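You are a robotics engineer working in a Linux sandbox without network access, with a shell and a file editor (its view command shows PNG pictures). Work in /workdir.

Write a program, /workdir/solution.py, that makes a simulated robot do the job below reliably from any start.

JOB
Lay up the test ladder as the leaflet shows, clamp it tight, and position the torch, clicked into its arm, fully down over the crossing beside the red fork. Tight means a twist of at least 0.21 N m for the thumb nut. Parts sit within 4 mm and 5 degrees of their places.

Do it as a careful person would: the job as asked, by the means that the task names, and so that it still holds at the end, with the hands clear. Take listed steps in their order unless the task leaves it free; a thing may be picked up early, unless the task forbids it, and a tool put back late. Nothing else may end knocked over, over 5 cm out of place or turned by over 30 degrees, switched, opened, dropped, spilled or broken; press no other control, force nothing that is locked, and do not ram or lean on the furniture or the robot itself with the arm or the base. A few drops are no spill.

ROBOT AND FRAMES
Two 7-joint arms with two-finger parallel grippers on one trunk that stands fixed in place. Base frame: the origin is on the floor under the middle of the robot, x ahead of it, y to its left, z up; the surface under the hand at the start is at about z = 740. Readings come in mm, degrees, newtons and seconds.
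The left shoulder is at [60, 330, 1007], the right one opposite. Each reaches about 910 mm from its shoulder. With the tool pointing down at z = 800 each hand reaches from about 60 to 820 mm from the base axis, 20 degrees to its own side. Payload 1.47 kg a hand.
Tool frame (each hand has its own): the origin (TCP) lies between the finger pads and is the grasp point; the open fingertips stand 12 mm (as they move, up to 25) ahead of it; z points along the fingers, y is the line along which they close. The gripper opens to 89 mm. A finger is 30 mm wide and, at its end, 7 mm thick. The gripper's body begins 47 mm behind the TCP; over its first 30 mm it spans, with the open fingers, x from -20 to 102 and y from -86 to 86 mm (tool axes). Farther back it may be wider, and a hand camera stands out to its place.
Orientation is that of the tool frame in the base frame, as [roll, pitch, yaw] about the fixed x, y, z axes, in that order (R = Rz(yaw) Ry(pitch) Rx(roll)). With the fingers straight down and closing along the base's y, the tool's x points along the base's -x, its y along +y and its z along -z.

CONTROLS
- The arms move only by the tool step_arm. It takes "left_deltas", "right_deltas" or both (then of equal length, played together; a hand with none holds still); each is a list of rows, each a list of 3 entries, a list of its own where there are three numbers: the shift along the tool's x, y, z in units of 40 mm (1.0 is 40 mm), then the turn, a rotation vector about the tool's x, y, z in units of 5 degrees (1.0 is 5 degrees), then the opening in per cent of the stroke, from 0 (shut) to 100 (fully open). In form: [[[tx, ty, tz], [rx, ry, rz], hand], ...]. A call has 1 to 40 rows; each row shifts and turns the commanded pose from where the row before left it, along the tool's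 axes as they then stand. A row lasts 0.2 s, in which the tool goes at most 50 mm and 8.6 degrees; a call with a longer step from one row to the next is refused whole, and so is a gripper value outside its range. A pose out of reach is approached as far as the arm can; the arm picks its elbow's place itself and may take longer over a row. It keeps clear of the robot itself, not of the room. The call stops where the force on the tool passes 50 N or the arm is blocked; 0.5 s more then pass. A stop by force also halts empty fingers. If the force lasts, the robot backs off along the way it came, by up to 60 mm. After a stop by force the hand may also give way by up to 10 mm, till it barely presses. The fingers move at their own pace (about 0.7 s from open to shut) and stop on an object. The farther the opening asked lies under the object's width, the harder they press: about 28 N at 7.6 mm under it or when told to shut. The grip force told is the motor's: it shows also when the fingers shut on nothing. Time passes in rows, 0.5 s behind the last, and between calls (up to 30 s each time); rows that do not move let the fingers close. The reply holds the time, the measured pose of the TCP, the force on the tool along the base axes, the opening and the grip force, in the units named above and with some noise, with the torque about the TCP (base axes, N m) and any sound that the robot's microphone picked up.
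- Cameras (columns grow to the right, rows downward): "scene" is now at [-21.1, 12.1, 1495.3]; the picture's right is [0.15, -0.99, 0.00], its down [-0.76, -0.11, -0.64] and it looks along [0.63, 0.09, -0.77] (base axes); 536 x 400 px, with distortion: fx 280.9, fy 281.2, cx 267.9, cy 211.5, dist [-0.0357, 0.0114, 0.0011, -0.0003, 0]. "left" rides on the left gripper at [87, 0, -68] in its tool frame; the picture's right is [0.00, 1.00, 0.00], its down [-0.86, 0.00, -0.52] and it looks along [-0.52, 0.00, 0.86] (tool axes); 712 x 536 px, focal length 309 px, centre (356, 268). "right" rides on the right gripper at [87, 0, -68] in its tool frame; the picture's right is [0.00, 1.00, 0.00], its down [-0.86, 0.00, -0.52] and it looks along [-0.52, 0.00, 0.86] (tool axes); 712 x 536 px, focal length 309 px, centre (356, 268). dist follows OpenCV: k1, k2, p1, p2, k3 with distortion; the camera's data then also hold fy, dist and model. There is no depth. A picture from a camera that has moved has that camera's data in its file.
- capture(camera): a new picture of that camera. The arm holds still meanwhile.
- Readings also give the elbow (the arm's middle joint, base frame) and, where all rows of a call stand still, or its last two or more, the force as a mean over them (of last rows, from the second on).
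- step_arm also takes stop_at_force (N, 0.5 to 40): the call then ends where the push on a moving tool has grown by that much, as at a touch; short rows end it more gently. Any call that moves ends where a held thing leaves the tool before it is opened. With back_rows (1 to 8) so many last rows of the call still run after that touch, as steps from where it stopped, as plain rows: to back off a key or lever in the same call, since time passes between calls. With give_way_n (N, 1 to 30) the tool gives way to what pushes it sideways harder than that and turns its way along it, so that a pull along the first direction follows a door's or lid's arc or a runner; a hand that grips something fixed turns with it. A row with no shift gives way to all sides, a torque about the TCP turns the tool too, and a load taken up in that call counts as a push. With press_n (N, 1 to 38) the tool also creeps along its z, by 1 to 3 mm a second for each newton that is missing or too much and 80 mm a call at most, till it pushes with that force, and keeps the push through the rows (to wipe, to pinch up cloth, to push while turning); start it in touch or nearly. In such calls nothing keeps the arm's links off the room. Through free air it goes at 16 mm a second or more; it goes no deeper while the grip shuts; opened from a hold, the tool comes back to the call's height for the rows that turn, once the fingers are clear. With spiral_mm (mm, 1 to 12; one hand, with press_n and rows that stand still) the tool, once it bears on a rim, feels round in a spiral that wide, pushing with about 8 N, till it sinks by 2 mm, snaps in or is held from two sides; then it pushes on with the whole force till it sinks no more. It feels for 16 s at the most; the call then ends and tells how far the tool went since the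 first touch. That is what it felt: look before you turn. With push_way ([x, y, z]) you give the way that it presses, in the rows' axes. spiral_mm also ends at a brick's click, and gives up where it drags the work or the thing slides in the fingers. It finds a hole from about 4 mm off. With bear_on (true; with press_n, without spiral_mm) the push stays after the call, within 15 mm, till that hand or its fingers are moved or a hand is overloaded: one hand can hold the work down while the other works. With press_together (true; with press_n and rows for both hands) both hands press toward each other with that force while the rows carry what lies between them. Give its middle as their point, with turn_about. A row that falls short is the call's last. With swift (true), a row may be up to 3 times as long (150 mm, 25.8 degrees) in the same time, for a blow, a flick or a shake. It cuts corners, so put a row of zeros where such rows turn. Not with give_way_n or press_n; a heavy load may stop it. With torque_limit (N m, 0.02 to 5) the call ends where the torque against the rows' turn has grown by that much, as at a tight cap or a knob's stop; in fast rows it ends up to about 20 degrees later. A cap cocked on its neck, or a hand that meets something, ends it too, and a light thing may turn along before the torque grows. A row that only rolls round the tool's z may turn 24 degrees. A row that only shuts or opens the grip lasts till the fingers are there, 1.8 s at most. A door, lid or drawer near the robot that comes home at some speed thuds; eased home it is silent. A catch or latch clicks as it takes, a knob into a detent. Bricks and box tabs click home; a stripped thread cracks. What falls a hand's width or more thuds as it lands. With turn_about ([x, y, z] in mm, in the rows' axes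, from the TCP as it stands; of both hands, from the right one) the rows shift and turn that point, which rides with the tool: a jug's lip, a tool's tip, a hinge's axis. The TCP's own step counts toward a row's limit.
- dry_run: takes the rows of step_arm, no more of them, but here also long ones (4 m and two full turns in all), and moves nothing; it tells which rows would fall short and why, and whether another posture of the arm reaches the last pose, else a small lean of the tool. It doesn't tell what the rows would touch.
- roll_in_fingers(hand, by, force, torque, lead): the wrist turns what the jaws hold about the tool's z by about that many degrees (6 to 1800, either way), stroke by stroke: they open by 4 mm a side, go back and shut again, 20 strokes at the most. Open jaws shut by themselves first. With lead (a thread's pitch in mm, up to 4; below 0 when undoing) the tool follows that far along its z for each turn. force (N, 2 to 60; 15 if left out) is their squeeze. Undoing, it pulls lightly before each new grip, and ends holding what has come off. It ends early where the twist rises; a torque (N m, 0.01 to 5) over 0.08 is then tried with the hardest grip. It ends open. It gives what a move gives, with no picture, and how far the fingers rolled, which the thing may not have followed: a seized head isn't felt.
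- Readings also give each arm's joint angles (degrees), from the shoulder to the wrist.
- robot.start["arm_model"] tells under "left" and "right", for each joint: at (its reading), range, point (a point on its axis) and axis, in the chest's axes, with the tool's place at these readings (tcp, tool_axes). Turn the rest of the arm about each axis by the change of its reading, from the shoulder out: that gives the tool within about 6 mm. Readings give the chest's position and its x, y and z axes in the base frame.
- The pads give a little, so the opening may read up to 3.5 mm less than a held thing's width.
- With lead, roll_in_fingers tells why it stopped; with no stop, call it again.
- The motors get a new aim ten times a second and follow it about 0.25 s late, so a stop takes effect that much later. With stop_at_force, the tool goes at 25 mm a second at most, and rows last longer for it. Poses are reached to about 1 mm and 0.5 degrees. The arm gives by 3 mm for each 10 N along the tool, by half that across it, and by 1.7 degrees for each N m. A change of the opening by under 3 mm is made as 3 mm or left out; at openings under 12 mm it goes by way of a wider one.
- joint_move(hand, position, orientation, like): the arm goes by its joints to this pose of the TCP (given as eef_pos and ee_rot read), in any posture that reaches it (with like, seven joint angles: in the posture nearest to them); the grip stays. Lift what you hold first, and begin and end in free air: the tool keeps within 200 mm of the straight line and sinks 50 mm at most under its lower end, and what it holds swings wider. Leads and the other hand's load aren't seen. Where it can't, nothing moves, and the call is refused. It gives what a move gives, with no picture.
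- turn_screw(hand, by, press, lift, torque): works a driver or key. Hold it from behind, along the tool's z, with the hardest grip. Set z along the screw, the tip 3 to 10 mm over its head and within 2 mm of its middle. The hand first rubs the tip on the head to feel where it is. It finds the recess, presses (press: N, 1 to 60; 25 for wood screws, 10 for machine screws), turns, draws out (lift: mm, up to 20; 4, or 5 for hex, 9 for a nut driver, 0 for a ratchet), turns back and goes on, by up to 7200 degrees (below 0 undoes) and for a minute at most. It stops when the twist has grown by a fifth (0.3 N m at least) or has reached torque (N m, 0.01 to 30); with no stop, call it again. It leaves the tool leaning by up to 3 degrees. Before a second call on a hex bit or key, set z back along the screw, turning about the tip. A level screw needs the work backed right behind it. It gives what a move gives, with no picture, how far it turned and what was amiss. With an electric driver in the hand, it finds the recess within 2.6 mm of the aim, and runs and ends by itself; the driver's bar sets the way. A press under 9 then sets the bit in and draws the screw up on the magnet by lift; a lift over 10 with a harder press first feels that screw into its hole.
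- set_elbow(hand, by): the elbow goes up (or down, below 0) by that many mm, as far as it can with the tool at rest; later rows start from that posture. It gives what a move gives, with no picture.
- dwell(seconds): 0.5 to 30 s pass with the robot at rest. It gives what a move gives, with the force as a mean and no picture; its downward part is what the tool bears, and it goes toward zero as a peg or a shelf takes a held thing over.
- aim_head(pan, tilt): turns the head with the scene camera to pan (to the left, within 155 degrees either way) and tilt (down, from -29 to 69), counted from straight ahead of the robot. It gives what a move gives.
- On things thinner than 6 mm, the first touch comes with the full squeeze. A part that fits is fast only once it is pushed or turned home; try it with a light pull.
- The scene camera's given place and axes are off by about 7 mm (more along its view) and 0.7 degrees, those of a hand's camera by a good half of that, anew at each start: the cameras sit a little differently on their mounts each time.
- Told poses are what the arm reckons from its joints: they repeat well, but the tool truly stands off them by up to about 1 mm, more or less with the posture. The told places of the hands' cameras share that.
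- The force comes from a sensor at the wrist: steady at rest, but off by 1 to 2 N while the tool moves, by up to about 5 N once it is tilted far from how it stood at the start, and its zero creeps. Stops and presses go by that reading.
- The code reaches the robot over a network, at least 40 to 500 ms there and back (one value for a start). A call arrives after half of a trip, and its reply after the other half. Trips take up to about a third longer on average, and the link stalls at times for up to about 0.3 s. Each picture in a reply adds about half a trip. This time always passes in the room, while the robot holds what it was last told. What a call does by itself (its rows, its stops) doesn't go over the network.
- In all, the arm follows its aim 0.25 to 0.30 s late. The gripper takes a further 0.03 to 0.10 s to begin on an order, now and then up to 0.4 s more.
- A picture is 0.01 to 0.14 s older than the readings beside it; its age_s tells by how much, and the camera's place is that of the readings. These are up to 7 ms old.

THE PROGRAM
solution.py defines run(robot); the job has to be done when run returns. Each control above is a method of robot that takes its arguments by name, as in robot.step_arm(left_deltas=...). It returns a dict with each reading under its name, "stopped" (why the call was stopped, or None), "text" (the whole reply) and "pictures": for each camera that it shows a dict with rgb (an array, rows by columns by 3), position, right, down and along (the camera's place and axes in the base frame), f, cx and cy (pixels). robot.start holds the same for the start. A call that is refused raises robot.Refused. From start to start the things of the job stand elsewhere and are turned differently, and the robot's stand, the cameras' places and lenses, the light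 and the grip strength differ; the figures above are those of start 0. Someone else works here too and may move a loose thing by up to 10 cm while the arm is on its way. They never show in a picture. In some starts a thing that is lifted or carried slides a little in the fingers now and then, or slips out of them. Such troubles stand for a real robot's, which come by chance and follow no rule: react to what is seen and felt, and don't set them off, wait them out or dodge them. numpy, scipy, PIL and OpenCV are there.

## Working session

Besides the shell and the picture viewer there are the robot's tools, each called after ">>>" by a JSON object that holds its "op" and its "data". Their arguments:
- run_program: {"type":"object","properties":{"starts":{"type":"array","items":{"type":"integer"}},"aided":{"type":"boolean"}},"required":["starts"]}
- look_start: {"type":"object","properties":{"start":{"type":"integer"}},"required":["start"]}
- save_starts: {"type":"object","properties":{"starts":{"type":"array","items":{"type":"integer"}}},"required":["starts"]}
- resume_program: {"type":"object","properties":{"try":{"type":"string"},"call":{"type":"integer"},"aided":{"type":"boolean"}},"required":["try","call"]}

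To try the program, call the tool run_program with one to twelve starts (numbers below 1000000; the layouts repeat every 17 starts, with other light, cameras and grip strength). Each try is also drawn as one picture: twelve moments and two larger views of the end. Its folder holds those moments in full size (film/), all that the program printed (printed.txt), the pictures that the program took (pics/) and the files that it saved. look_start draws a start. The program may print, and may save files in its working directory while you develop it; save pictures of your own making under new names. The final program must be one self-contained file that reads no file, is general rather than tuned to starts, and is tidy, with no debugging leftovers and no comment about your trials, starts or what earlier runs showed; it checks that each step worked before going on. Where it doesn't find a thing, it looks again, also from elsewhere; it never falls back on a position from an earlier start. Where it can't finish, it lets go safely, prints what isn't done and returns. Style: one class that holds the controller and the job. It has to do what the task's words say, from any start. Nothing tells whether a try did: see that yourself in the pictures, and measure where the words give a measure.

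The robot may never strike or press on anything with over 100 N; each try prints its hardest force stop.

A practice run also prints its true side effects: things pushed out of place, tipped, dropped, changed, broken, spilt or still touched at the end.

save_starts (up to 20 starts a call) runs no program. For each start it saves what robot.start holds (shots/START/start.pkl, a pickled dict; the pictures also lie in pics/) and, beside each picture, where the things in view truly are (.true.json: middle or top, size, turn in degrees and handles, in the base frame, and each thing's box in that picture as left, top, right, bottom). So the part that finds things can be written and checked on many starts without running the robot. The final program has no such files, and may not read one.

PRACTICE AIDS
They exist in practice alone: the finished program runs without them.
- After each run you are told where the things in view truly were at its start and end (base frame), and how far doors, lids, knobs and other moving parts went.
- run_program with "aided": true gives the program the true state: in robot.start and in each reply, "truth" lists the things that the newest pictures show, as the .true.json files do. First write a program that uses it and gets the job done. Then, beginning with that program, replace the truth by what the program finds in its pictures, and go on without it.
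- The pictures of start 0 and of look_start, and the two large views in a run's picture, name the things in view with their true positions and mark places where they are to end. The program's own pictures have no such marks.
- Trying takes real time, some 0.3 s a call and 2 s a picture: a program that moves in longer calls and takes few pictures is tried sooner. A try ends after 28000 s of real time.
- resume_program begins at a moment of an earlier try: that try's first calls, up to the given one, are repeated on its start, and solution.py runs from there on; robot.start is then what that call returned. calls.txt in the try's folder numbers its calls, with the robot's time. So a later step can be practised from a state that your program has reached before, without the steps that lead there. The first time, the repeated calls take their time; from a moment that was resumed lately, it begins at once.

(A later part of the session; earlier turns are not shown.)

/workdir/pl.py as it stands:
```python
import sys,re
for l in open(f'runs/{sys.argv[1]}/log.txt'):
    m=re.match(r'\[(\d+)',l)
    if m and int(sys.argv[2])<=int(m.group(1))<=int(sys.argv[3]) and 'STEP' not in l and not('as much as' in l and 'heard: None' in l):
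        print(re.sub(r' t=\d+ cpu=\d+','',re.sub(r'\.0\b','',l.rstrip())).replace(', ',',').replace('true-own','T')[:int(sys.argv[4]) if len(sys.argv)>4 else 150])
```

>>> {"op": "run_program", "data": {"starts": [156,173,145,142,149,150,144,152,143,141,147,148], "aided": true}}

```text
start 156: the program ran to its end; ended at 1275 s after 618 calls; force stops 0; side effects: none; picture: runs/041_start156/film.png
truly, at the start (base frame, mm): locating pin middle [605.0, 459.0, 758.0], turned -123.0 degrees; locating pin middle [669.0, 675.0, 763.0], turned -57.0 degrees; locating pin middle [650.0, 356.0, 763.0], turned -100.0 degrees; locating pin middle [597.0, 598.0, 763.0], turned -54.0 degrees; long curved bar middle [490.0, 965.0, 759.0], turned 0.0 degrees; short curved bar middle [429.0, 1047.0, 747.0], turned -170.0 degrees; ladder rung middle [322.0, 265.0, 752.0], turned -6.0 degrees; ladder rung middle [379.0, 146.0, 756.0], turned 3.0 degrees; ladder rung middle [412.0, 147.0, 756.0], turned -4.0 degrees; ladder rung middle [447.0, 158.0, 756.0], turned 3.0 degrees; ladder rung middle [491.0, 155.0, 756.0], turned -3.0 degrees; ladder rung middle [527.0, 155.0, 756.0], turned -4.0 degrees; ladder rung middle [685.0, 242.0, 744.0], turned -32.0 degrees; clamp strap middle [490.0, 846.0, 757.0], turned 0.0 degrees; thumb nut middle [472.0, 544.0, 768.0], turned 123.0 degrees; thumb nut middle [522.0, 640.0, 768.0], turned 53.0 degrees
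truly, at the end (base frame, mm): locating pin middle [494.0, 465.0, 767.0], turned 154.0 degrees; locating pin middle [436.0, 479.0, 767.0], turned -154.0 degrees; long curved bar middle [508.0, 580.0, 767.0], turned -91.0 degrees; short curved bar middle [422.0, 580.0, 767.0], turned -90.0 degrees; ladder rung middle [460.0, 709.0, 778.0], turned -74.0 degrees; ladder rung middle [459.0, 451.0, 778.0], turned 73.0 degrees; ladder rung middle [469.0, 493.0, 778.0], turned 79.0 degrees; ladder rung middle [476.0, 624.0, 778.0], turned 96.0 degrees; ladder rung middle [477.0, 580.0, 778.0], turned 90.0 degrees; ladder rung middle [475.0, 536.0, 778.0], turned 84.0 degrees; ladder rung middle [469.0, 667.0, 778.0], turned 101.0 degrees; clamp strap middle [463.0, 580.0, 787.0], turned -90.0 degrees; thumb nut middle [448.0, 417.0, 800.0], turned 153.0 degrees; thumb nut middle [448.0, 743.0, 800.0], turned 63.0 degrees; tacking torch middle [514.0, 485.0, 862.0], turned -80.0 degrees; short spacer bar middle [480.0, -481.0, 757.0], turned 0.0 degrees
Setback: the left hand was stopped: stopped in row 4 (left hand): the held thing left the tool; the commanded pose is now the measured one
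The job is done.

start 173: the program ran to its end; ended at 1264 s after 600 calls; force stops 0; side effects: none; picture: runs/041_start173/film.png
truly, at the start (base frame, mm): locating pin middle [605.0, 459.0, 758.0], turned -123.0 degrees; locating pin middle [669.0, 675.0, 763.0], turned -57.0 degrees; locating pin middle [650.0, 356.0, 763.0], turned -100.0 degrees; locating pin middle [597.0, 598.0, 763.0], turned -54.0 degrees; long curved bar middle [490.0, 965.0, 759.0], turned 0.0 degrees; short curved bar middle [429.0, 1047.0, 747.0], turned -170.0 degrees; ladder rung middle [322.0, 265.0, 752.0], turned -6.0 degrees; ladder rung middle [379.0, 146.0, 756.0], turned 3.0 degrees; ladder rung middle [412.0, 147.0, 756.0], turned -4.0 degrees; ladder rung middle [447.0, 158.0, 756.0], turned 3.0 degrees; ladder rung middle [491.0, 155.0, 756.0], turned -3.0 degrees; ladder rung middle [527.0, 155.0, 756.0], turned -4.0 degrees; ladder rung middle [685.0, 242.0, 744.0], turned -32.0 degrees; clamp strap middle [490.0, 846.0, 757.0], turned 0.0 degrees; thumb nut middle [472.0, 544.0, 768.0], turned 123.0 degrees; thumb nut middle [522.0, 640.0, 768.0], turned 53.0 degrees
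truly, at the end (base frame, mm): locating pin middle [494.0, 465.0, 767.0], turned 156.0 degrees; locating pin middle [437.0, 681.0, 767.0], turned -45.0 degrees; locating pin middle [436.0, 479.0, 767.0], turned -159.0 degrees; locating pin middle [494.0, 695.0, 767.0], turned -111.0 degrees; long curved bar middle [509.0, 579.0, 767.0], turned -90.0 degrees; short curved bar middle [421.0, 579.0, 767.0], turned -90.0 degrees; ladder rung middle [461.0, 709.0, 778.0], turned -74.0 degrees; ladder rung middle [460.0, 451.0, 778.0], turned 74.0 degrees; ladder rung middle [469.0, 493.0, 778.0], turned 79.0 degrees; ladder rung middle [475.0, 624.0, 778.0], turned 96.0 degrees; ladder rung middle [477.0, 580.0, 778.0], turned 90.0 degrees; ladder rung middle [477.0, 536.0, 778.0], turned 85.0 degrees; ladder rung middle [469.0, 667.0, 778.0], turned 101.0 degrees; clamp strap middle [463.0, 579.0, 787.0], turned -90.0 degrees; thumb nut middle [448.0, 417.0, 800.0], turned 86.0 degrees; thumb nut middle [448.0, 743.0, 800.0], turned 105.0 degrees
truly, parts that move: jig mast turns from 0 (shut) to 110 (open) degrees: 0 at the start, 0 to 0 on the way, 0 at the end; jig arm slides from 0 (shut) to 100 (open) mm: 0 at the start, 0 to 61.5 on the way, 61.5 at the end; jig carriage slides from 0 (shut) to 40 (open) mm: -0 at the start, -0 to -0 on the way, -0 at the end
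Setback: a grip missed
Setback: a grip missed
Setback: a nut did not come tight
The job is done.

start 145: the program ran to its end; ended at 1393 s after 606 calls; force stops 0; side effects: none; picture: runs/041_start145/film.png
truly, at the start (base frame, mm): locating pin middle [652.0, 584.0, 763.0], turned -77.0 degrees; locating pin middle [555.0, 687.0, 763.0], turned -101.0 degrees; locating pin middle [547.0, 529.0, 763.0], turned 4.0 degrees; locating pin middle [591.0, 283.0, 763.0], turned -126.0 degrees; long curved bar middle [447.0, 1023.0, 747.0], turned 155.0 degrees; short curved bar middle [408.0, 874.0, 757.0], turned -2.0 degrees; ladder rung middle [262.0, 130.0, 753.0], turned -9.0 degrees; ladder rung middle [320.0, 215.0, 752.0], turned -8.0 degrees; ladder rung middle [363.0, 138.0, 756.0], turned 2.0 degrees; ladder rung middle [406.0, 115.0, 756.0], turned 0.0 degrees; ladder rung middle [434.0, 110.0, 756.0], turned -1.0 degrees; ladder rung middle [477.0, 109.0, 756.0], turned 2.0 degrees; ladder rung middle [632.0, 176.0, 744.0], turned 30.0 degrees; clamp strap middle [440.0, 796.0, 757.0], turned 0.0 degrees; thumb nut middle [452.0, 377.0, 768.0], turned 45.0 degrees; thumb nut middle [470.0, 586.0, 768.0], turned 98.0 degrees
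truly, at the end (base frame, mm): locating pin middle [444.0, 415.0, 767.0], turned -17.0 degrees; locating pin middle [386.0, 429.0, 767.0], turned -147.0 degrees; long curved bar middle [458.0, 531.0, 767.0], turned -90.0 degrees; short curved bar middle [371.0, 529.0, 767.0], turned -90.0 degrees; ladder rung middle [409.0, 401.0, 778.0], turned 73.0 degrees; ladder rung middle [409.0, 659.0, 778.0], turned 107.0 degrees; ladder rung middle [420.0, 617.0, 778.0], turned 101.0 degrees; ladder rung middle [428.0, 530.0, 778.0], turned 90.0 degrees; ladder rung middle [426.0, 486.0, 778.0], turned 85.0 degrees; ladder rung middle [419.0, 443.0, 778.0], turned 79.0 degrees; ladder rung middle [427.0, 574.0, 778.0], turned 95.0 degrees; clamp strap middle [413.0, 529.0, 787.0], turned -90.0 degrees; thumb nut middle [398.0, 693.0, 800.0], turned 39.0 degrees; thumb nut middle [398.0, 367.0, 800.0], turned 8.0 degrees; tacking torch middle [465.0, 435.0, 862.0], turned -85.0 degrees; short spacer bar middle [430.0, -531.0, 757.0], turned 0.0 degrees
truly, parts that move: jig mast turns from 0 (shut) to 110 (open) degrees: 0 at the start, 0 to 0 on the way, 0 at the end; jig carriage slides from 0 (shut) to 40 (open) mm: -0 at the start, -0 to -0 on the way, -0 at the end; jig arm slides from 0 (shut) to 100 (open) mm: 0 at the start, 0 to 63.2 on the way, 63.2 at the end
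The job is done.

start 142: the program ran to its end; ended at 1474 s after 685 calls; force stops 0; side effects: none; picture: runs/041_start142/film.png
truly, at the start (base frame, mm): locating pin middle [719.0, 369.0, 763.0], turned -41.0 degrees; locating pin middle [655.0, 10.0, 758.0], turned -22.0 degrees; locating pin middle [648.0, 335.0, 763.0], turned 81.0 degrees; locating pin middle [500.0, 426.0, 747.0], turned 2.0 degrees; long curved bar middle [540.0, 565.0, 759.0], turned 0.0 degrees; short curved bar middle [540.0, 508.0, 759.0], turned 0.0 degrees; ladder rung middle [373.0, -135.0, 752.0], turned 4.0 degrees; ladder rung middle [406.0, -216.0, 756.0], turned -1.0 degrees; ladder rung middle [460.0, -219.0, 756.0], turned 4.0 degrees; ladder rung middle [498.0, -129.0, 751.0], turned 1.0 degrees; ladder rung middle [531.0, -243.0, 756.0], turned -3.0 degrees; ladder rung middle [580.0, -247.0, 756.0], turned -1.0 degrees; ladder rung middle [723.0, -210.0, 744.0], turned -5.0 degrees; clamp strap middle [540.0, 446.0, 757.0], turned 0.0 degrees; thumb nut middle [542.0, 45.0, 768.0], turned 73.0 degrees; thumb nut middle [426.0, 191.0, 768.0], turned 166.0 degrees
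truly, at the end (base frame, mm): locating pin middle [544.0, 64.0, 767.0], turned -104.0 degrees; locating pin middle [486.0, 78.0, 767.0], turned -129.0 degrees; long curved bar middle [559.0, 180.0, 767.0], turned -90.0 degrees; short curved bar middle [471.0, 178.0, 767.0], turned -90.0 degrees; ladder rung middle [521.0, 266.0, 778.0], turned 101.0 degrees; ladder rung middle [529.0, 179.0, 778.0], turned 90.0 degrees; ladder rung middle [527.0, 223.0, 778.0], turned 95.0 degrees; ladder rung middle [510.0, 310.0, 778.0], turned -38.0 degrees; ladder rung middle [525.0, 136.0, 778.0], turned 84.0 degrees; ladder rung middle [519.0, 93.0, 778.0], turned 79.0 degrees; ladder rung middle [508.0, 51.0, 778.0], turned 73.0 degrees; clamp strap middle [513.0, 180.0, 787.0], turned -90.0 degrees; thumb nut middle [498.0, 17.0, 800.0], turned 68.0 degrees; thumb nut middle [498.0, 343.0, 800.0], turned 168.0 degrees; tacking torch middle [565.0, 84.0, 862.0], turned -94.0 degrees; jig carriage middle [584.0, -83.0, 857.0], slid to 40.0 (shut 0.0, open 40.0)
truly, parts that move: jig arm slides from 0 (shut) to 100 (open) mm: 0 at the start, 0 to 0 on the way, 0 at the end; jig mast turns from 0 (shut) to 110 (open) degrees: 0 at the start, 0 to 0 on the way, 0 at the end; jig carriage slides from 0 (shut) to 40 (open) mm: -0 at the start, -0 to 40 on the way, 40 at the end
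Setback: the left hand has no clear way
The job is done.

start 149: the program ran to its end; ended at 1497 s after 641 calls; force stops 0; side effects: none; picture: runs/041_start149/film.png
truly, at the start (base frame, mm): locating pin middle [632.0, 346.0, 763.0], turned 85.0 degrees; locating pin middle [640.0, -27.0, 763.0], turned 133.0 degrees; locating pin middle [656.0, -115.0, 763.0], turned 113.0 degrees; locating pin middle [285.0, 180.0, 763.0], turned -80.0 degrees; long curved bar middle [440.0, 515.0, 759.0], turned 0.0 degrees; short curved bar middle [441.0, 616.0, 747.0], turned 165.0 degrees; ladder rung middle [269.0, -209.0, 753.0], turned -8.0 degrees; ladder rung middle [325.0, -301.0, 756.0], turned -3.0 degrees; ladder rung middle [369.0, -287.0, 756.0], turned 2.0 degrees; ladder rung middle [396.0, -278.0, 756.0], turned 0.0 degrees; ladder rung middle [420.0, -252.0, 756.0], turned 1.0 degrees; ladder rung middle [556.0, -302.0, 744.0], turned 3.0 degrees; ladder rung middle [599.0, -235.0, 744.0], turned -4.0 degrees; clamp strap middle [440.0, 396.0, 757.0], turned 0.0 degrees; thumb nut middle [572.0, -95.0, 748.0], turned -106.0 degrees; thumb nut middle [673.0, -70.0, 748.0], turned 15.0 degrees
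truly, at the end (base frame, mm): locating pin middle [386.0, 230.0, 767.0], turned -164.0 degrees; locating pin middle [386.0, 28.0, 767.0], turned 117.0 degrees; locating pin middle [444.0, 15.0, 767.0], turned 169.0 degrees; locating pin middle [445.0, 245.0, 767.0], turned -92.0 degrees; long curved bar middle [459.0, 130.0, 767.0], turned -90.0 degrees; short curved bar middle [372.0, 128.0, 767.0], turned -90.0 degrees; ladder rung middle [410.0, 259.0, 778.0], turned 106.0 degrees; ladder rung middle [421.0, 42.0, 778.0], turned 79.0 degrees; ladder rung middle [426.0, 87.0, 778.0], turned 84.0 degrees; ladder rung middle [427.0, 130.0, 778.0], turned 90.0 degrees; ladder rung middle [419.0, 216.0, 778.0], turned 101.0 degrees; ladder rung middle [410.0, 0.0, 778.0], turned 73.0 degrees; ladder rung middle [425.0, 173.0, 778.0], turned 95.0 degrees; clamp strap middle [413.0, 129.0, 787.0], turned -90.0 degrees; thumb nut middle [398.0, -33.0, 800.0], turned -90.0 degrees; thumb nut middle [398.0, 293.0, 800.0], turned -53.0 degrees
The job is done.

start 150: the program ran to its end; ended at 1463 s after 611 calls; force stops 0; side effects: none; picture: runs/041_start150/film.png
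truly, at the start (base frame, mm): locating pin middle [655.0, 246.0, 758.0], turned 22.0 degrees; locating pin middle [381.0, 321.0, 763.0], turned 70.0 degrees; locating pin middle [739.0, 274.0, 763.0], turned -167.0 degrees; locating pin middle [750.0, 53.0, 763.0], turned 138.0 degrees; long curved bar middle [617.0, 618.0, 756.0], turned 178.0 degrees; short curved bar middle [490.0, 555.0, 759.0], turned -180.0 degrees; ladder rung middle [372.0, -183.0, 756.0], turned -13.0 degrees; ladder rung middle [428.0, -108.0, 753.0], turned 0.0 degrees; ladder rung middle [459.0, -93.0, 752.0], turned -1.0 degrees; ladder rung middle [499.0, -177.0, 756.0], turned -5.0 degrees; ladder rung middle [535.0, -173.0, 756.0], turned 0.0 degrees; ladder rung middle [572.0, -178.0, 756.0], turned 0.0 degrees; ladder rung middle [741.0, -89.0, 744.0], turned -3.0 degrees; clamp strap middle [540.0, 497.0, 757.0], turned 0.0 degrees; thumb nut middle [577.0, 190.0, 768.0], turned -157.0 degrees; thumb nut middle [619.0, 478.0, 748.0], turned -76.0 degrees
truly, at the end (base frame, mm): locating pin middle [544.0, 345.0, 767.0], turned 74.0 degrees; locating pin middle [486.0, 331.0, 767.0], turned 40.0 degrees; locating pin middle [486.0, 128.0, 767.0], turned 110.0 degrees; locating pin middle [545.0, 114.0, 767.0], turned 151.0 degrees; long curved bar middle [559.0, 229.0, 767.0], turned -90.0 degrees; short curved bar middle [473.0, 231.0, 767.0], turned -90.0 degrees; ladder rung middle [509.0, 101.0, 778.0], turned 73.0 degrees; ladder rung middle [519.0, 316.0, 778.0], turned 101.0 degrees; ladder rung middle [509.0, 359.0, 778.0], turned 106.0 degrees; ladder rung middle [527.0, 187.0, 778.0], turned 84.0 degrees; ladder rung middle [527.0, 231.0, 778.0], turned 90.0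 degrees; ladder rung middle [521.0, 143.0, 778.0], turned 79.0 degrees; ladder rung middle [526.0, 274.0, 778.0], turned -85.0 degrees; clamp strap middle [513.0, 230.0, 787.0], turned -90.0 degrees; thumb nut middle [498.0, 393.0, 800.0], turned -126.0 degrees; thumb nut middle [498.0, 67.0, 800.0], turned -73.0 degrees
truly, parts that move: jig mast turns from 0 (shut) to 110 (open) degrees: 0 at the start, 0 to 0 on the way, 0 at the end; jig arm slides from 0 (shut) to 100 (open) mm: 0 at the start, 0 to 0 on the way, 0 at the end; jig carriage slides from 0 (shut) to 40 (open) mm: -0 at the start, -0 to -0 on the way, -0 at the end
Setback: the left hand was stopped: stopped in row 8 (left hand): the held thing left the tool; the commanded pose is now the measured one
The job is done.

start 144: the program ran to its end; ended at 1268 s after 578 calls; force stops 0; side effects: none; picture: runs/041_start144/film.png
truly, at the start (base frame, mm): locating pin middle [600.0, 17.0, 763.0], turned 33.0 degrees; locating pin middle [649.0, -233.0, 763.0], turned 124.0 degrees; locating pin middle [669.0, -22.0, 763.0], turned -120.0 degrees; locating pin middle [635.0, 75.0, 765.0], turned -90.0 degrees; long curved bar middle [523.0, 465.0, 754.0], turned -178.0 degrees; short curved bar middle [490.0, 358.0, 759.0], turned 0.0 degrees; ladder rung middle [341.0, -394.0, 756.0], turned 1.0 degrees; ladder rung middle [372.0, -373.0, 756.0], turned 1.0 degrees; ladder rung middle [412.0, -382.0, 756.0], turned 8.0 degrees; ladder rung middle [453.0, -390.0, 756.0], turned 0.0 degrees; ladder rung middle [494.0, -377.0, 756.0], turned -1.0 degrees; ladder rung middle [533.0, -383.0, 756.0], turned 1.0 degrees; ladder rung middle [663.0, -390.0, 744.0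], turned 23.0 degrees; clamp strap middle [490.0, 296.0, 757.0], turned 0.0 degrees; thumb nut middle [498.0, 19.0, 768.0], turned 71.0 degrees; thumb nut middle [709.0, -178.0, 748.0], turned -82.0 degrees
truly, at the end (base frame, mm): locating pin middle [436.0, 131.0, 767.0], turned 105.0 degrees; locating pin middle [436.0, -71.0, 767.0], turned 122.0 degrees; locating pin middle [494.0, -85.0, 767.0], turned 108.0 degrees; locating pin middle [495.0, 145.0, 767.0], turned -66.0 degrees; long curved bar middle [509.0, 31.0, 767.0], turned -90.0 degrees; short curved bar middle [422.0, 29.0, 767.0], turned -90.0 degrees; ladder rung middle [478.0, 29.0, 778.0], turned 90.0 degrees; ladder rung middle [471.0, 118.0, 778.0], turned 101.0 degrees; ladder rung middle [458.0, -99.0, 778.0], turned 73.0 degrees; ladder rung middle [469.0, -57.0, 778.0], turned 79.0 degrees; ladder rung middle [459.0, 160.0, 778.0], turned 106.0 degrees; ladder rung middle [475.0, 74.0, 778.0], turned 95.0 degrees; ladder rung middle [475.0, -13.0, 778.0], turned 85.0 degrees; clamp strap middle [462.0, 29.0, 787.0], turned -90.0 degrees; thumb nut middle [448.0, 193.0, 800.0], turned 38.0 degrees; thumb nut middle [448.0, -133.0, 800.0], turned -90.0 degrees
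The job is done.

start 152: the program ran to its end; ended at 1333 s after 636 calls; force stops 0; side effects: none; picture: runs/041_start152/film.png
truly, at the start (base frame, mm): locating pin middle [648.0, 215.0, 763.0], turned -42.0 degrees; locating pin middle [668.0, 438.0, 763.0], turned 1.0 degrees; locating pin middle [655.0, 318.0, 763.0], turned 60.0 degrees; locating pin middle [298.0, 322.0, 763.0], turned 136.0 degrees; long curved bar middle [451.0, 788.0, 753.0], turned -160.0 degrees; short curved bar middle [440.0, 658.0, 759.0], turned 0.0 degrees; ladder rung middle [245.0, -105.0, 744.0], turned -180.0 degrees; ladder rung middle [322.0, -73.0, 756.0], turned -4.0 degrees; ladder rung middle [359.0, -4.0, 753.0], turned -1.0 degrees; ladder rung middle [408.0, -100.0, 756.0], turned -1.0 degrees; ladder rung middle [439.0, -12.0, 754.0], turned 3.0 degrees; ladder rung middle [472.0, -85.0, 756.0], turned -7.0 degrees; ladder rung middle [582.0, -7.0, 744.0], turned 2.0 degrees; clamp strap middle [440.0, 596.0, 757.0], turned 0.0 degrees; thumb nut middle [465.0, 317.0, 768.0], turned -114.0 degrees; thumb nut middle [458.0, -18.0, 754.0], turned 132.0 degrees
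truly, at the end (base frame, mm): locating pin middle [386.0, 228.0, 767.0], turned -112.0 degrees; locating pin middle [386.0, 431.0, 767.0], turned -75.0 degrees; locating pin middle [444.0, 215.0, 767.0], turned -30.0 degrees; long curved bar middle [458.0, 329.0, 767.0], turned -90.0 degrees; short curved bar middle [373.0, 329.0, 767.0], turned -90.0 degrees; ladder rung middle [420.0, 244.0, 778.0], turned 79.0 degrees; ladder rung middle [427.0, 373.0, 778.0], turned 95.0 degrees; ladder rung middle [411.0, 459.0, 778.0], turned 106.0 degrees; ladder rung middle [426.0, 286.0, 778.0], turned 84.0 degrees; ladder rung middle [420.0, 417.0, 778.0], turned 101.0 degrees; ladder rung middle [428.0, 330.0, 778.0], turned 90.0 degrees; ladder rung middle [409.0, 201.0, 778.0], turned 74.0 degrees; clamp strap middle [413.0, 331.0, 787.0], turned -90.0 degrees; thumb nut middle [398.0, 493.0, 800.0], turned -77.0 degrees; thumb nut middle [398.0, 167.0, 800.0], turned 99.0 degrees; tacking torch middle [464.0, 235.0, 862.0], turned -93.0 degrees
truly, parts that move: jig mast turns from 0 (shut) to 110 (open) degrees: 0 at the start, 0 to 0 on the way, -0 at the end; jig arm slides from 0 (shut) to 100 (open) mm: 0 at the start, 0 to 0 on the way, 0 at the end; jig carriage slides from 0 (shut) to 40 (open) mm: -0 at the start, -0 to -0 on the way, -0 at the end
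Setback: a grip missed
The job is done.

start 143: the program ran to its end; ended at 1433 s after 689 calls; force stops 0; side effects: none; picture: runs/041_start143/film.png
truly, at the start (base frame, mm): locating pin middle [555.0, 308.0, 758.0], turned -122.0 degrees; locating pin middle [664.0, 8.0, 763.0], turned 178.0 degrees; locating pin middle [595.0, -157.0, 763.0], turned 175.0 degrees; locating pin middle [275.0, 123.0, 763.0], turned -82.0 degrees; long curved bar middle [430.0, 532.0, 759.0], turned -175.0 degrees; short curved bar middle [440.0, 458.0, 759.0], turned 0.0 degrees; ladder rung middle [279.0, -259.0, 756.0], turned -8.0 degrees; ladder rung middle [325.0, -290.0, 756.0], turned -4.0 degrees; ladder rung middle [366.0, -264.0, 756.0], turned -5.0 degrees; ladder rung middle [398.0, -264.0, 756.0], turned -1.0 degrees; ladder rung middle [436.0, -288.0, 756.0], turned 4.0 degrees; ladder rung middle [476.0, -297.0, 756.0], turned 5.0 degrees; ladder rung middle [561.0, -276.0, 744.0], turned -10.0 degrees; clamp strap middle [440.0, 396.0, 757.0], turned 0.0 degrees; thumb nut middle [395.0, 7.0, 768.0], turned 46.0 degrees; thumb nut middle [375.0, 79.0, 768.0], turned -143.0 degrees
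truly, at the end (base frame, mm): locating pin middle [444.0, 15.0, 767.0], turned 52.0 degrees; locating pin middle [386.0, 231.0, 767.0], turned 115.0 degrees; locating pin middle [386.0, 28.0, 767.0], turned 55.0 degrees; locating pin middle [444.0, 245.0, 767.0], turned -43.0 degrees; long curved bar middle [459.0, 130.0, 767.0], turned -90.0 degrees; short curved bar middle [372.0, 130.0, 767.0], turned -90.0 degrees; ladder rung middle [426.0, 173.0, 778.0], turned 96.0 degrees; ladder rung middle [420.0, 42.0, 778.0], turned 79.0 degrees; ladder rung middle [420.0, 216.0, 778.0], turned 101.0 degrees; ladder rung middle [409.0, 259.0, 778.0], turned 107.0 degrees; ladder rung middle [427.0, 130.0, 778.0], turned 90.0 degrees; ladder rung middle [426.0, 86.0, 778.0], turned -96.0 degrees; ladder rung middle [409.0, 1.0, 778.0], turned 73.0 degrees; clamp strap middle [413.0, 131.0, 787.0], turned -90.0 degrees; thumb nut middle [398.0, 293.0, 800.0], turned 173.0 degrees; thumb nut middle [398.0, -33.0, 800.0], turned 162.0 degrees
Setback: a grip missed
Setback: a pin is stuck
Setback: the left hand was stopped: stopped in row 14 (left hand): the held thing left the tool; the commanded pose is now the measured one
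Setback: the right hand has no clear way
Setback: the right hand has no clear way
Setback: the right hand has no clear way
Setback: the right hand was stopped: stopped in row 9 (right hand): the held thing left the tool; the commanded pose is now the measured one
The job is done.

start 141: the program ran to its end; ended at 1206 s after 554 calls; force stops 0; side effects: none; picture: runs/041_start141/film.png
truly, at the start (base frame, mm): locating pin middle [400.0, 350.0, 763.0], turned -169.0 degrees; locating pin middle [595.0, 346.0, 763.0], turned -165.0 degrees; locating pin middle [614.0, 22.0, 763.0], turned -180.0 degrees; locating pin middle [542.0, 224.0, 763.0], turned -91.0 degrees; long curved bar middle [456.0, 578.0, 756.0], turned -165.0 degrees; short curved bar middle [440.0, 458.0, 759.0], turned 0.0 degrees; ladder rung middle [273.0, -277.0, 756.0], turned -9.0 degrees; ladder rung middle [326.0, -259.0, 756.0], turned 3.0 degrees; ladder rung middle [359.0, -305.0, 756.0], turned 1.0 degrees; ladder rung middle [397.0, -204.0, 753.0], turned 4.0 degrees; ladder rung middle [547.0, -275.0, 744.0], turned -7.0 degrees; ladder rung middle [455.0, -289.0, 756.0], turned -20.0 degrees; ladder rung middle [606.0, -243.0, 744.0], turned 20.0 degrees; clamp strap middle [440.0, 396.0, 757.0], turned 0.0 degrees; thumb nut middle [271.0, 76.0, 748.0], turned 68.0 degrees; thumb nut middle [386.0, 246.0, 768.0], turned -112.0 degrees
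truly, at the end (base frame, mm): locating pin middle [386.0, 231.0, 767.0], turned 154.0 degrees; locating pin middle [444.0, 15.0, 767.0], turned 105.0 degrees; locating pin middle [386.0, 28.0, 767.0], turned 143.0 degrees; locating pin middle [445.0, 245.0, 767.0], turned -11.0 degrees; long curved bar middle [459.0, 129.0, 767.0], turned -90.0 degrees; short curved bar middle [371.0, 129.0, 767.0], turned -90.0 degrees; ladder rung middle [408.0, 1.0, 778.0], turned 74.0 degrees; ladder rung middle [419.0, 216.0, 778.0], turned 101.0 degrees; ladder rung middle [419.0, 43.0, 778.0], turned 79.0 degrees; ladder rung middle [409.0, 259.0, 778.0], turned 106.0 degrees; ladder rung middle [425.0, 87.0, 778.0], turned 84.0 degrees; ladder rung middle [428.0, 130.0, 778.0], turned 90.0 degrees; ladder rung middle [425.0, 173.0, 778.0], turned 95.0 degrees; clamp strap middle [413.0, 130.0, 787.0], turned -90.0 degrees; thumb nut middle [398.0, 293.0, 800.0], turned 86.0 degrees; thumb nut middle [398.0, -33.0, 800.0], turned -176.0 degrees
The job is done.

start 147: the program ran to its end; ended at 1683 s after 685 calls; force stops 0; side effects: none; picture: runs/041_start147/film.png
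truly, at the start (base frame, mm): locating pin middle [524.0, 373.0, 747.0], turned -5.0 degrees; locating pin middle [695.0, 140.0, 763.0], turned -23.0 degrees; locating pin middle [777.0, 202.0, 763.0], turned 107.0 degrees; locating pin middle [702.0, 324.0, 763.0], turned -121.0 degrees; long curved bar middle [651.0, 596.0, 747.0], turned -174.0 degrees; short curved bar middle [590.0, 458.0, 759.0], turned 0.0 degrees; ladder rung middle [420.0, -281.0, 756.0], turned 2.0 degrees; ladder rung middle [459.0, -286.0, 756.0], turned -2.0 degrees; ladder rung middle [497.0, -259.0, 756.0], turned 6.0 degrees; ladder rung middle [549.0, -258.0, 756.0], turned -6.0 degrees; ladder rung middle [593.0, -282.0, 756.0], turned 1.0 degrees; ladder rung middle [702.0, -291.0, 744.0], turned -10.0 degrees; ladder rung middle [656.0, -298.0, 756.0], turned 0.0 degrees; clamp strap middle [590.0, 398.0, 757.0], turned -1.0 degrees; thumb nut middle [567.0, 61.0, 768.0], turned 166.0 degrees; thumb nut middle [712.0, -86.0, 753.0], turned 74.0 degrees
truly, at the end (base frame, mm): locating pin middle [594.0, 15.0, 767.0], turned -62.0 degrees; locating pin middle [536.0, 231.0, 767.0], turned -28.0 degrees; locating pin middle [536.0, 29.0, 767.0], turned 123.0 degrees; locating pin middle [594.0, 245.0, 767.0], turned -111.0 degrees; long curved bar middle [609.0, 131.0, 767.0], turned -90.0 degrees; short curved bar middle [521.0, 130.0, 767.0], turned -90.0 degrees; ladder rung middle [571.0, 43.0, 778.0], turned 79.0 degrees; ladder rung middle [577.0, 130.0, 778.0], turned 90.0 degrees; ladder rung middle [569.0, 217.0, 778.0], turned -79.0 degrees; ladder rung middle [558.0, 259.0, 778.0], turned -74.0 degrees; ladder rung middle [575.0, 173.0, 778.0], turned 95.0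 degrees; ladder rung middle [560.0, 1.0, 778.0], turned 73.0 degrees; ladder rung middle [577.0, 87.0, 778.0], turned 84.0 degrees; clamp strap middle [563.0, 130.0, 787.0], turned -90.0 degrees; thumb nut middle [548.0, 293.0, 800.0], turned -158.0 degrees; thumb nut middle [548.0, -33.0, 800.0], turned 135.0 degrees
truly, parts that move: jig mast turns from 0 (shut) to 110 (open) degrees: 0 at the start, 0 to 45.2 on the way, 1.5 at the end; jig arm slides from 0 (shut) to 100 (open) mm: 0 at the start, 0 to 49.6 on the way, 49.6 at the end; jig carriage slides from 0 (shut) to 40 (open) mm: -0 at the start, -0 to -0 on the way, -0 at the end
The job is done.

start 148: the program ran to its end; ended at 1443 s after 779 calls; force stops 0; side effects: none; picture: runs/041_start148/film.png
truly, at the start (base frame, mm): locating pin middle [654.0, 48.0, 763.0], turned 145.0 degrees; locating pin middle [715.0, 193.0, 763.0], turned -136.0 degrees; locating pin middle [714.0, 38.0, 763.0], turned 81.0 degrees; locating pin middle [653.0, 181.0, 763.0], turned 94.0 degrees; long curved bar middle [623.0, 473.0, 754.0], turned 175.0 degrees; short curved bar middle [540.0, 358.0, 759.0], turned 0.0 degrees; ladder rung middle [381.0, -369.0, 756.0], turned 5.0 degrees; ladder rung middle [425.0, -378.0, 756.0], turned -4.0 degrees; ladder rung middle [458.0, -378.0, 756.0], turned 0.0 degrees; ladder rung middle [497.0, -379.0, 756.0], turned -1.0 degrees; ladder rung middle [537.0, -394.0, 756.0], turned -4.0 degrees; ladder rung middle [567.0, -394.0, 756.0], turned 1.0 degrees; ladder rung middle [657.0, -387.0, 744.0], turned 161.0 degrees; clamp strap middle [540.0, 296.0, 757.0], turned 0.0 degrees; thumb nut middle [559.0, 44.0, 768.0], turned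 94.0 degrees; thumb nut middle [378.0, -7.0, 748.0], turned -33.0 degrees
truly, at the end (base frame, mm): locating pin middle [486.0, 131.0, 767.0], turned 131.0 degrees; locating pin middle [544.0, 145.0, 767.0], turned -177.0 degrees; long curved bar middle [558.0, 31.0, 767.0], turned -90.0 degrees; short curved bar middle [472.0, 30.0, 767.0], turned -90.0 degrees; ladder rung middle [525.0, 74.0, 778.0], turned 95.0 degrees; ladder rung middle [509.0, -100.0, 778.0], turned 74.0 degrees; ladder rung middle [519.0, 116.0, 778.0], turned 101.0 degrees; ladder rung middle [509.0, 159.0, 778.0], turned 106.0 degrees; ladder rung middle [519.0, -57.0, 778.0], turned 79.0 degrees; ladder rung middle [528.0, 29.0, 778.0], turned 90.0 degrees; ladder rung middle [525.0, -14.0, 778.0], turned -95.0 degrees; clamp strap middle [514.0, 30.0, 787.0], turned -90.0 degrees; thumb nut middle [498.0, 193.0, 800.0], turned 135.0 degrees; thumb nut middle [498.0, -133.0, 800.0], turned -53.0 degrees; tacking torch middle [563.0, -66.0, 862.0], turned -98.0 degrees; jig carriage middle [584.0, -233.0, 857.0], slid to 40.0 (shut 0.0, open 40.0)
truly, parts that move: jig mast turns from 0 (shut) to 110 (open) degrees: 0 at the start, 0 to 0 on the way, 0 at the end; jig arm slides from 0 (shut) to 100 (open) mm: 0 at the start, 0 to 0 on the way, 0 at the end; jig carriage slides from 0 (shut) to 40 (open) mm: -0 at the start, -0 to 40 on the way, 40 at the end
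Setback: the right hand has no clear way
Setback: the right hand has no clear way
Setback: the right hand has no clear way
Setback: the right hand has no clear way
Setback: the right hand has no clear way
Setback: the right hand has no clear way
Setback: the right hand has no clear way
Setback: the right hand has no clear way
The job is done.
```

```bash
cd /workdir; grep -c INJECT runs/041_*/log.txt | tr '\n' ' '; echo; for r in runs/041_*; do n=$(grep INJECT $r/log.txt | head -1 | sed -E 's/^\[([0-9]+).*/\1/'); [ -n "$n" ] && { echo "== $r"; python3 pl.py ${r#runs/} $n $((n+110)) 140 | grep -E "INJECT|EASED|CONFIRMED|SETBACK|(confirm|PLAN|detect).*(short bar|long bar|strap)" | head -9; }; done
```

```text
runs/041_start141/log.txt:0 runs/041_start142/log.txt:0 runs/041_start143/log.txt:0 runs/041_start144/log.txt:0 runs/041_start145/log.txt:0 runs/041_start147/log.txt:0 runs/041_start148/log.txt:0 runs/041_start149/log.txt:0 runs/041_start150/log.txt:0 runs/041_start152/log.txt:0 runs/041_start156/log.txt:0 runs/041_start173/log.txt:0 
```

```bash
cd /workdir; n=$(grep SETBACK runs/041_start148/log.txt | head -1 | sed -E 's/^\[([0-9]+).*/\1/'); python3 pl.py 041_start148 $((n-12)) $((n+220)) 170 | grep -v "confirm " | head -44;  grep "fall short" runs/041_start148/trace.txt | cut -c1-260 | head -12
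```

```text
[477] took nut[-172,20,749]z[0,-0,1]->[-46,163,808] r C5 [t8 g42 c2] [t8 g39 c2 d0] gap 28.5
[478] SETBACK the right hand has no clear way < travel travel deliver deliver carry_out
[486] PLAN nut[-172,20,749]z[0,0,1]->[-46,163,808] r C6 [t8 g42 c2] [t8 g39 c2 d0]
[500] took nut[-173,20,749]z[0,0,1]->[-46,163,808] r C6 [t8 g42 c2] [t8 g39 c2 d0] gap 28.1
[501] SETBACK the right hand has no clear way < travel travel deliver deliver carry_out
[509] PLAN nut[-172,20,749]z[-0,0,1]->[-46,163,808] r C6 [t8 g42 c2] [t8 g39 c3 d0]
[523] took nut[-172,20,749]z[-0,0,1]->[-46,163,808] r C7 [t8 g42 c2] [t8 g39 c3 d0] gap 27.7
[524] SETBACK the right hand has no clear way < travel travel deliver deliver carry_out
[532] PLAN nut[-173,20,749]z[0,0,1]->[-46,163,808] r C7 [t8 g42 c2] [t8 g39 c4 d0]
[546] took nut[-173,20,749]z[-0,0,1]->[-46,163,808] r C7 [t8 g42 c2] [t8 g39 c4 d0] gap 28.1
[547] SETBACK the right hand has no clear way < travel travel deliver deliver carry_out
[555] PLAN nut[-172,20,749]z[-0,0,1]->[-46,163,808] r C8 [t8 g42 c2] [t8 g39 c4 d0]
[569] took nut[-172,20,749]z[-0,0,1]->[-46,163,808] r C8 [t8 g42 c2] [t8 g39 c4 d0] gap 27.7
[570] SETBACK the right hand has no clear way < travel travel deliver deliver carry_out
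[578] PLAN nut[-172,19,749]z[-0,0,1]->[-46,163,808] r C8 [t8 g42 c2] [t8 g39 c5 d0]
[592] took nut[-172,20,749]z[-0,0,1]->[-46,163,808] r C9 [t8 g42 c2] [t8 g39 c5 d0] gap 28.9
[593] SETBACK the right hand has no clear way < travel travel deliver deliver carry_out
[601] PLAN nut[-172,19,749]z[0,0,1]->[-46,163,808] r C12 [t8 g42 c4] [t8 g39 c7 d0]
[615] took nut[-172,19,749]z[0,0,1]->[-46,163,808] r C9 [t8 g42 c2] [t8 g39 c6 d0] gap 28.9
[616] SETBACK the right hand has no clear way < travel travel deliver deliver carry_out
[624] PLAN nut[-172,18,749]z[0,0,1]->[-46,163,808] r C11 [t0 g42 c1] [t0 g39 c11 d0]
[638] took nut[-173,18,749]z[0,0,1]->[-46,163,808] r C11 [t0 g42 c0] [t0 g39 c11 d0] gap 29.3
[639] SETBACK the right hand has no clear way < travel travel deliver deliver carry_out
[647] PLAN nut[-173,19,749]z[0,0,1]->[-46,163,808] l C14 [t0 g42 c6] [t0 g39 c0 d0]
[660] took nut[-172,19,749]z[-0,-0,1]->[-46,163,808] l C4 [t0 g42 c4] [t0 g39 c0 d0] gap 28.5
[669] PLAN nut[-166,-38,749]z[0,-0,1]->[-46,-163,808] l C3 [t0 g42 c3] [t0 g39 c0 d0]
[682] took nut[-167,-38,749]z[0,-0,1]->[-46,-163,808] l C0 [t0 g42 c0] [t0 g39 c0 d0] gap 27.7
[691] TIGHTEN nut[-46,163,809]z[0,0,1]S
[698]    roll_in_fingers stopped: the twist at the wrist rose to the torque asked for heard: None
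478 dry_run {'right_deltas': 12} right hand would fall short: row 8, 9, 10, 11 (row 8: joint 1 at its end (1 is at the shoulder); short by 13.0 mm and 3.0 degrees; another posture of the arm reaches the last pose)
501 dry_run {'right_deltas': 9} right hand would fall short: row 6, 7, 8 (row 6: joint 1 at its end (1 is at the shoulder); short by 34.0 mm and 2.0 degrees; another posture of the arm reaches the last pose)
524 dry_run {'right_deltas': 10} right hand would fall short: row 7, 8, 9 (row 7: joint 1 at its end (1 is at the shoulder); short by 34.0 mm and 7.0 degrees; another posture of the arm reaches the last pose)
547 dry_run {'right_deltas': 15} right hand would fall short: row 10, 11, 12, 13, 14 (row 10: joint 1 at its end (1 is at the shoulder); short by 16.0 mm and 6.0 degrees; another posture of the arm reaches the last pose)
570 dry_run {'right_deltas': 20} right hand would fall short: row 13, 14, 15, 16, 17, 18, 19 (row 13: joint 1 at its end (1 is at the shoulder); short by 9.0 mm and 4.0 degrees; another posture of the arm reaches the last pose)
593 dry_run {'right_deltas': 25} right hand would fall short: row 15, 16, 17, 18, 19, 20, 22 (row 15: joint 1 at its end (1 is at the shoulder); short by 7.0 mm and 6.0 degrees; another posture of the arm reaches the last pose)
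616 dry_run {'right_deltas': 32} right hand would fall short: row 17, 18, 19, 20, 21, 22, 23, 24, 25, 26, 27, 28, 32 (row 17: joint 1 at its end (1 is at the shoulder); short by 6.0 mm and 5.0 degrees; another posture of the arm reaches the last pose)
639 dry_run {'right_deltas': 10} right hand would fall short: row 7, 8, 9 (row 7: joint 1 at its end (1 is at the shoulder); short by 41.0 mm and 7.0 degrees; another posture of the arm reaches the last pose)
```

```bash
cd /workdir; ls; wc -l src/*.py job.py; cat solution.py; cp job.py job_v2.py; ls runs | tail -15
```

```text
__pycache__
all7.sh
all9.sh
an.py
build.sh
cal1.py
cal2.py
cal8.pkl
data.py
dev.py
devjob.py
ds
ed.py
endshots.py
ev.pkl
fx1.py
fx2.py
fx3.py
fx4.py
fx5.py
fx6.py
fx7.py
fx8.py
g2.py
geo.py
job.py
job_old.py
job_v1.py
lay.py
lg.sh
lib0.py
lib1.py
lint.py
mont.py
o.png
pics
pl.py
prep.py
rp.py
runs
s1.py
s2.py
s3.py
s4.py
s5.py
s6.py
s7.py
shots
sol_survey.py
solution.py
solution_dev.py
src
src_before_tidy
start0
t1.py
t10.py
t11.py
t12.py
t13.py
t14.py
t15.py
t16.py
t17.py
t18.py
t19.py
t2.py
t20.py
t21.py
t22.py
t23.py
t24.py
t25.py
t26.py
t27.py
t28.py
t29.py
t3.py
t30.py
t31.py
t32.py
t33.py
t34.py
t35.py
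t36.py
t37.py
t38.py
t39.py
t4.py
t40.py
t41.py
t42.py
t43.py
t44.py
t45.py
t5.py
t6.py
t7.py
t8.py
t9.py
tidy1.py
tr.py
v
views8.pkl
   290 src/a1_head.py
    59 src/a2_kinds.py
   154 src/a3_grips.py
   142 src/b1_view.py
   195 src/b2_colour.py
   324 src/c_move.py
   145 src/d_look.py
    20 src/e_survey.py
   118 src/f_find.py
    59 src/f_track.py
   259 src/g_plan.py
   303 src/h_handle.py
   100 src/i_job.py
  2168 job.py
  4336 total
import sys; sys.path.insert(0,'/workdir')
import devjob
from devjob import *
class Fault(DevJob):
    target=None
    def deliver(self,plan):
        if plan.final and plan.part.kind is self.target:
            self.target=None; self.log('INJECT',plan.part.kind.name)
            self.load.held=self.load.held@along(plan.part.kind,15)
        super().deliver(plan)
def run(robot):
    Fault.target=[None,SHORT_BAR,None,LONG_BAR,None,SHORT_BAR,None,STRAP][int(abs(robot.start['pictures']['scene']['position'][2])*100)%8]
    devjob.main(robot, peek=False, cls=Fault, setbacks=16)
038_start135
039_start135
040_start125
041_start141
041_start142
041_start143
041_start144
041_start145
041_start147
041_start148
041_start149
041_start150
041_start152
041_start156
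041_start173
```

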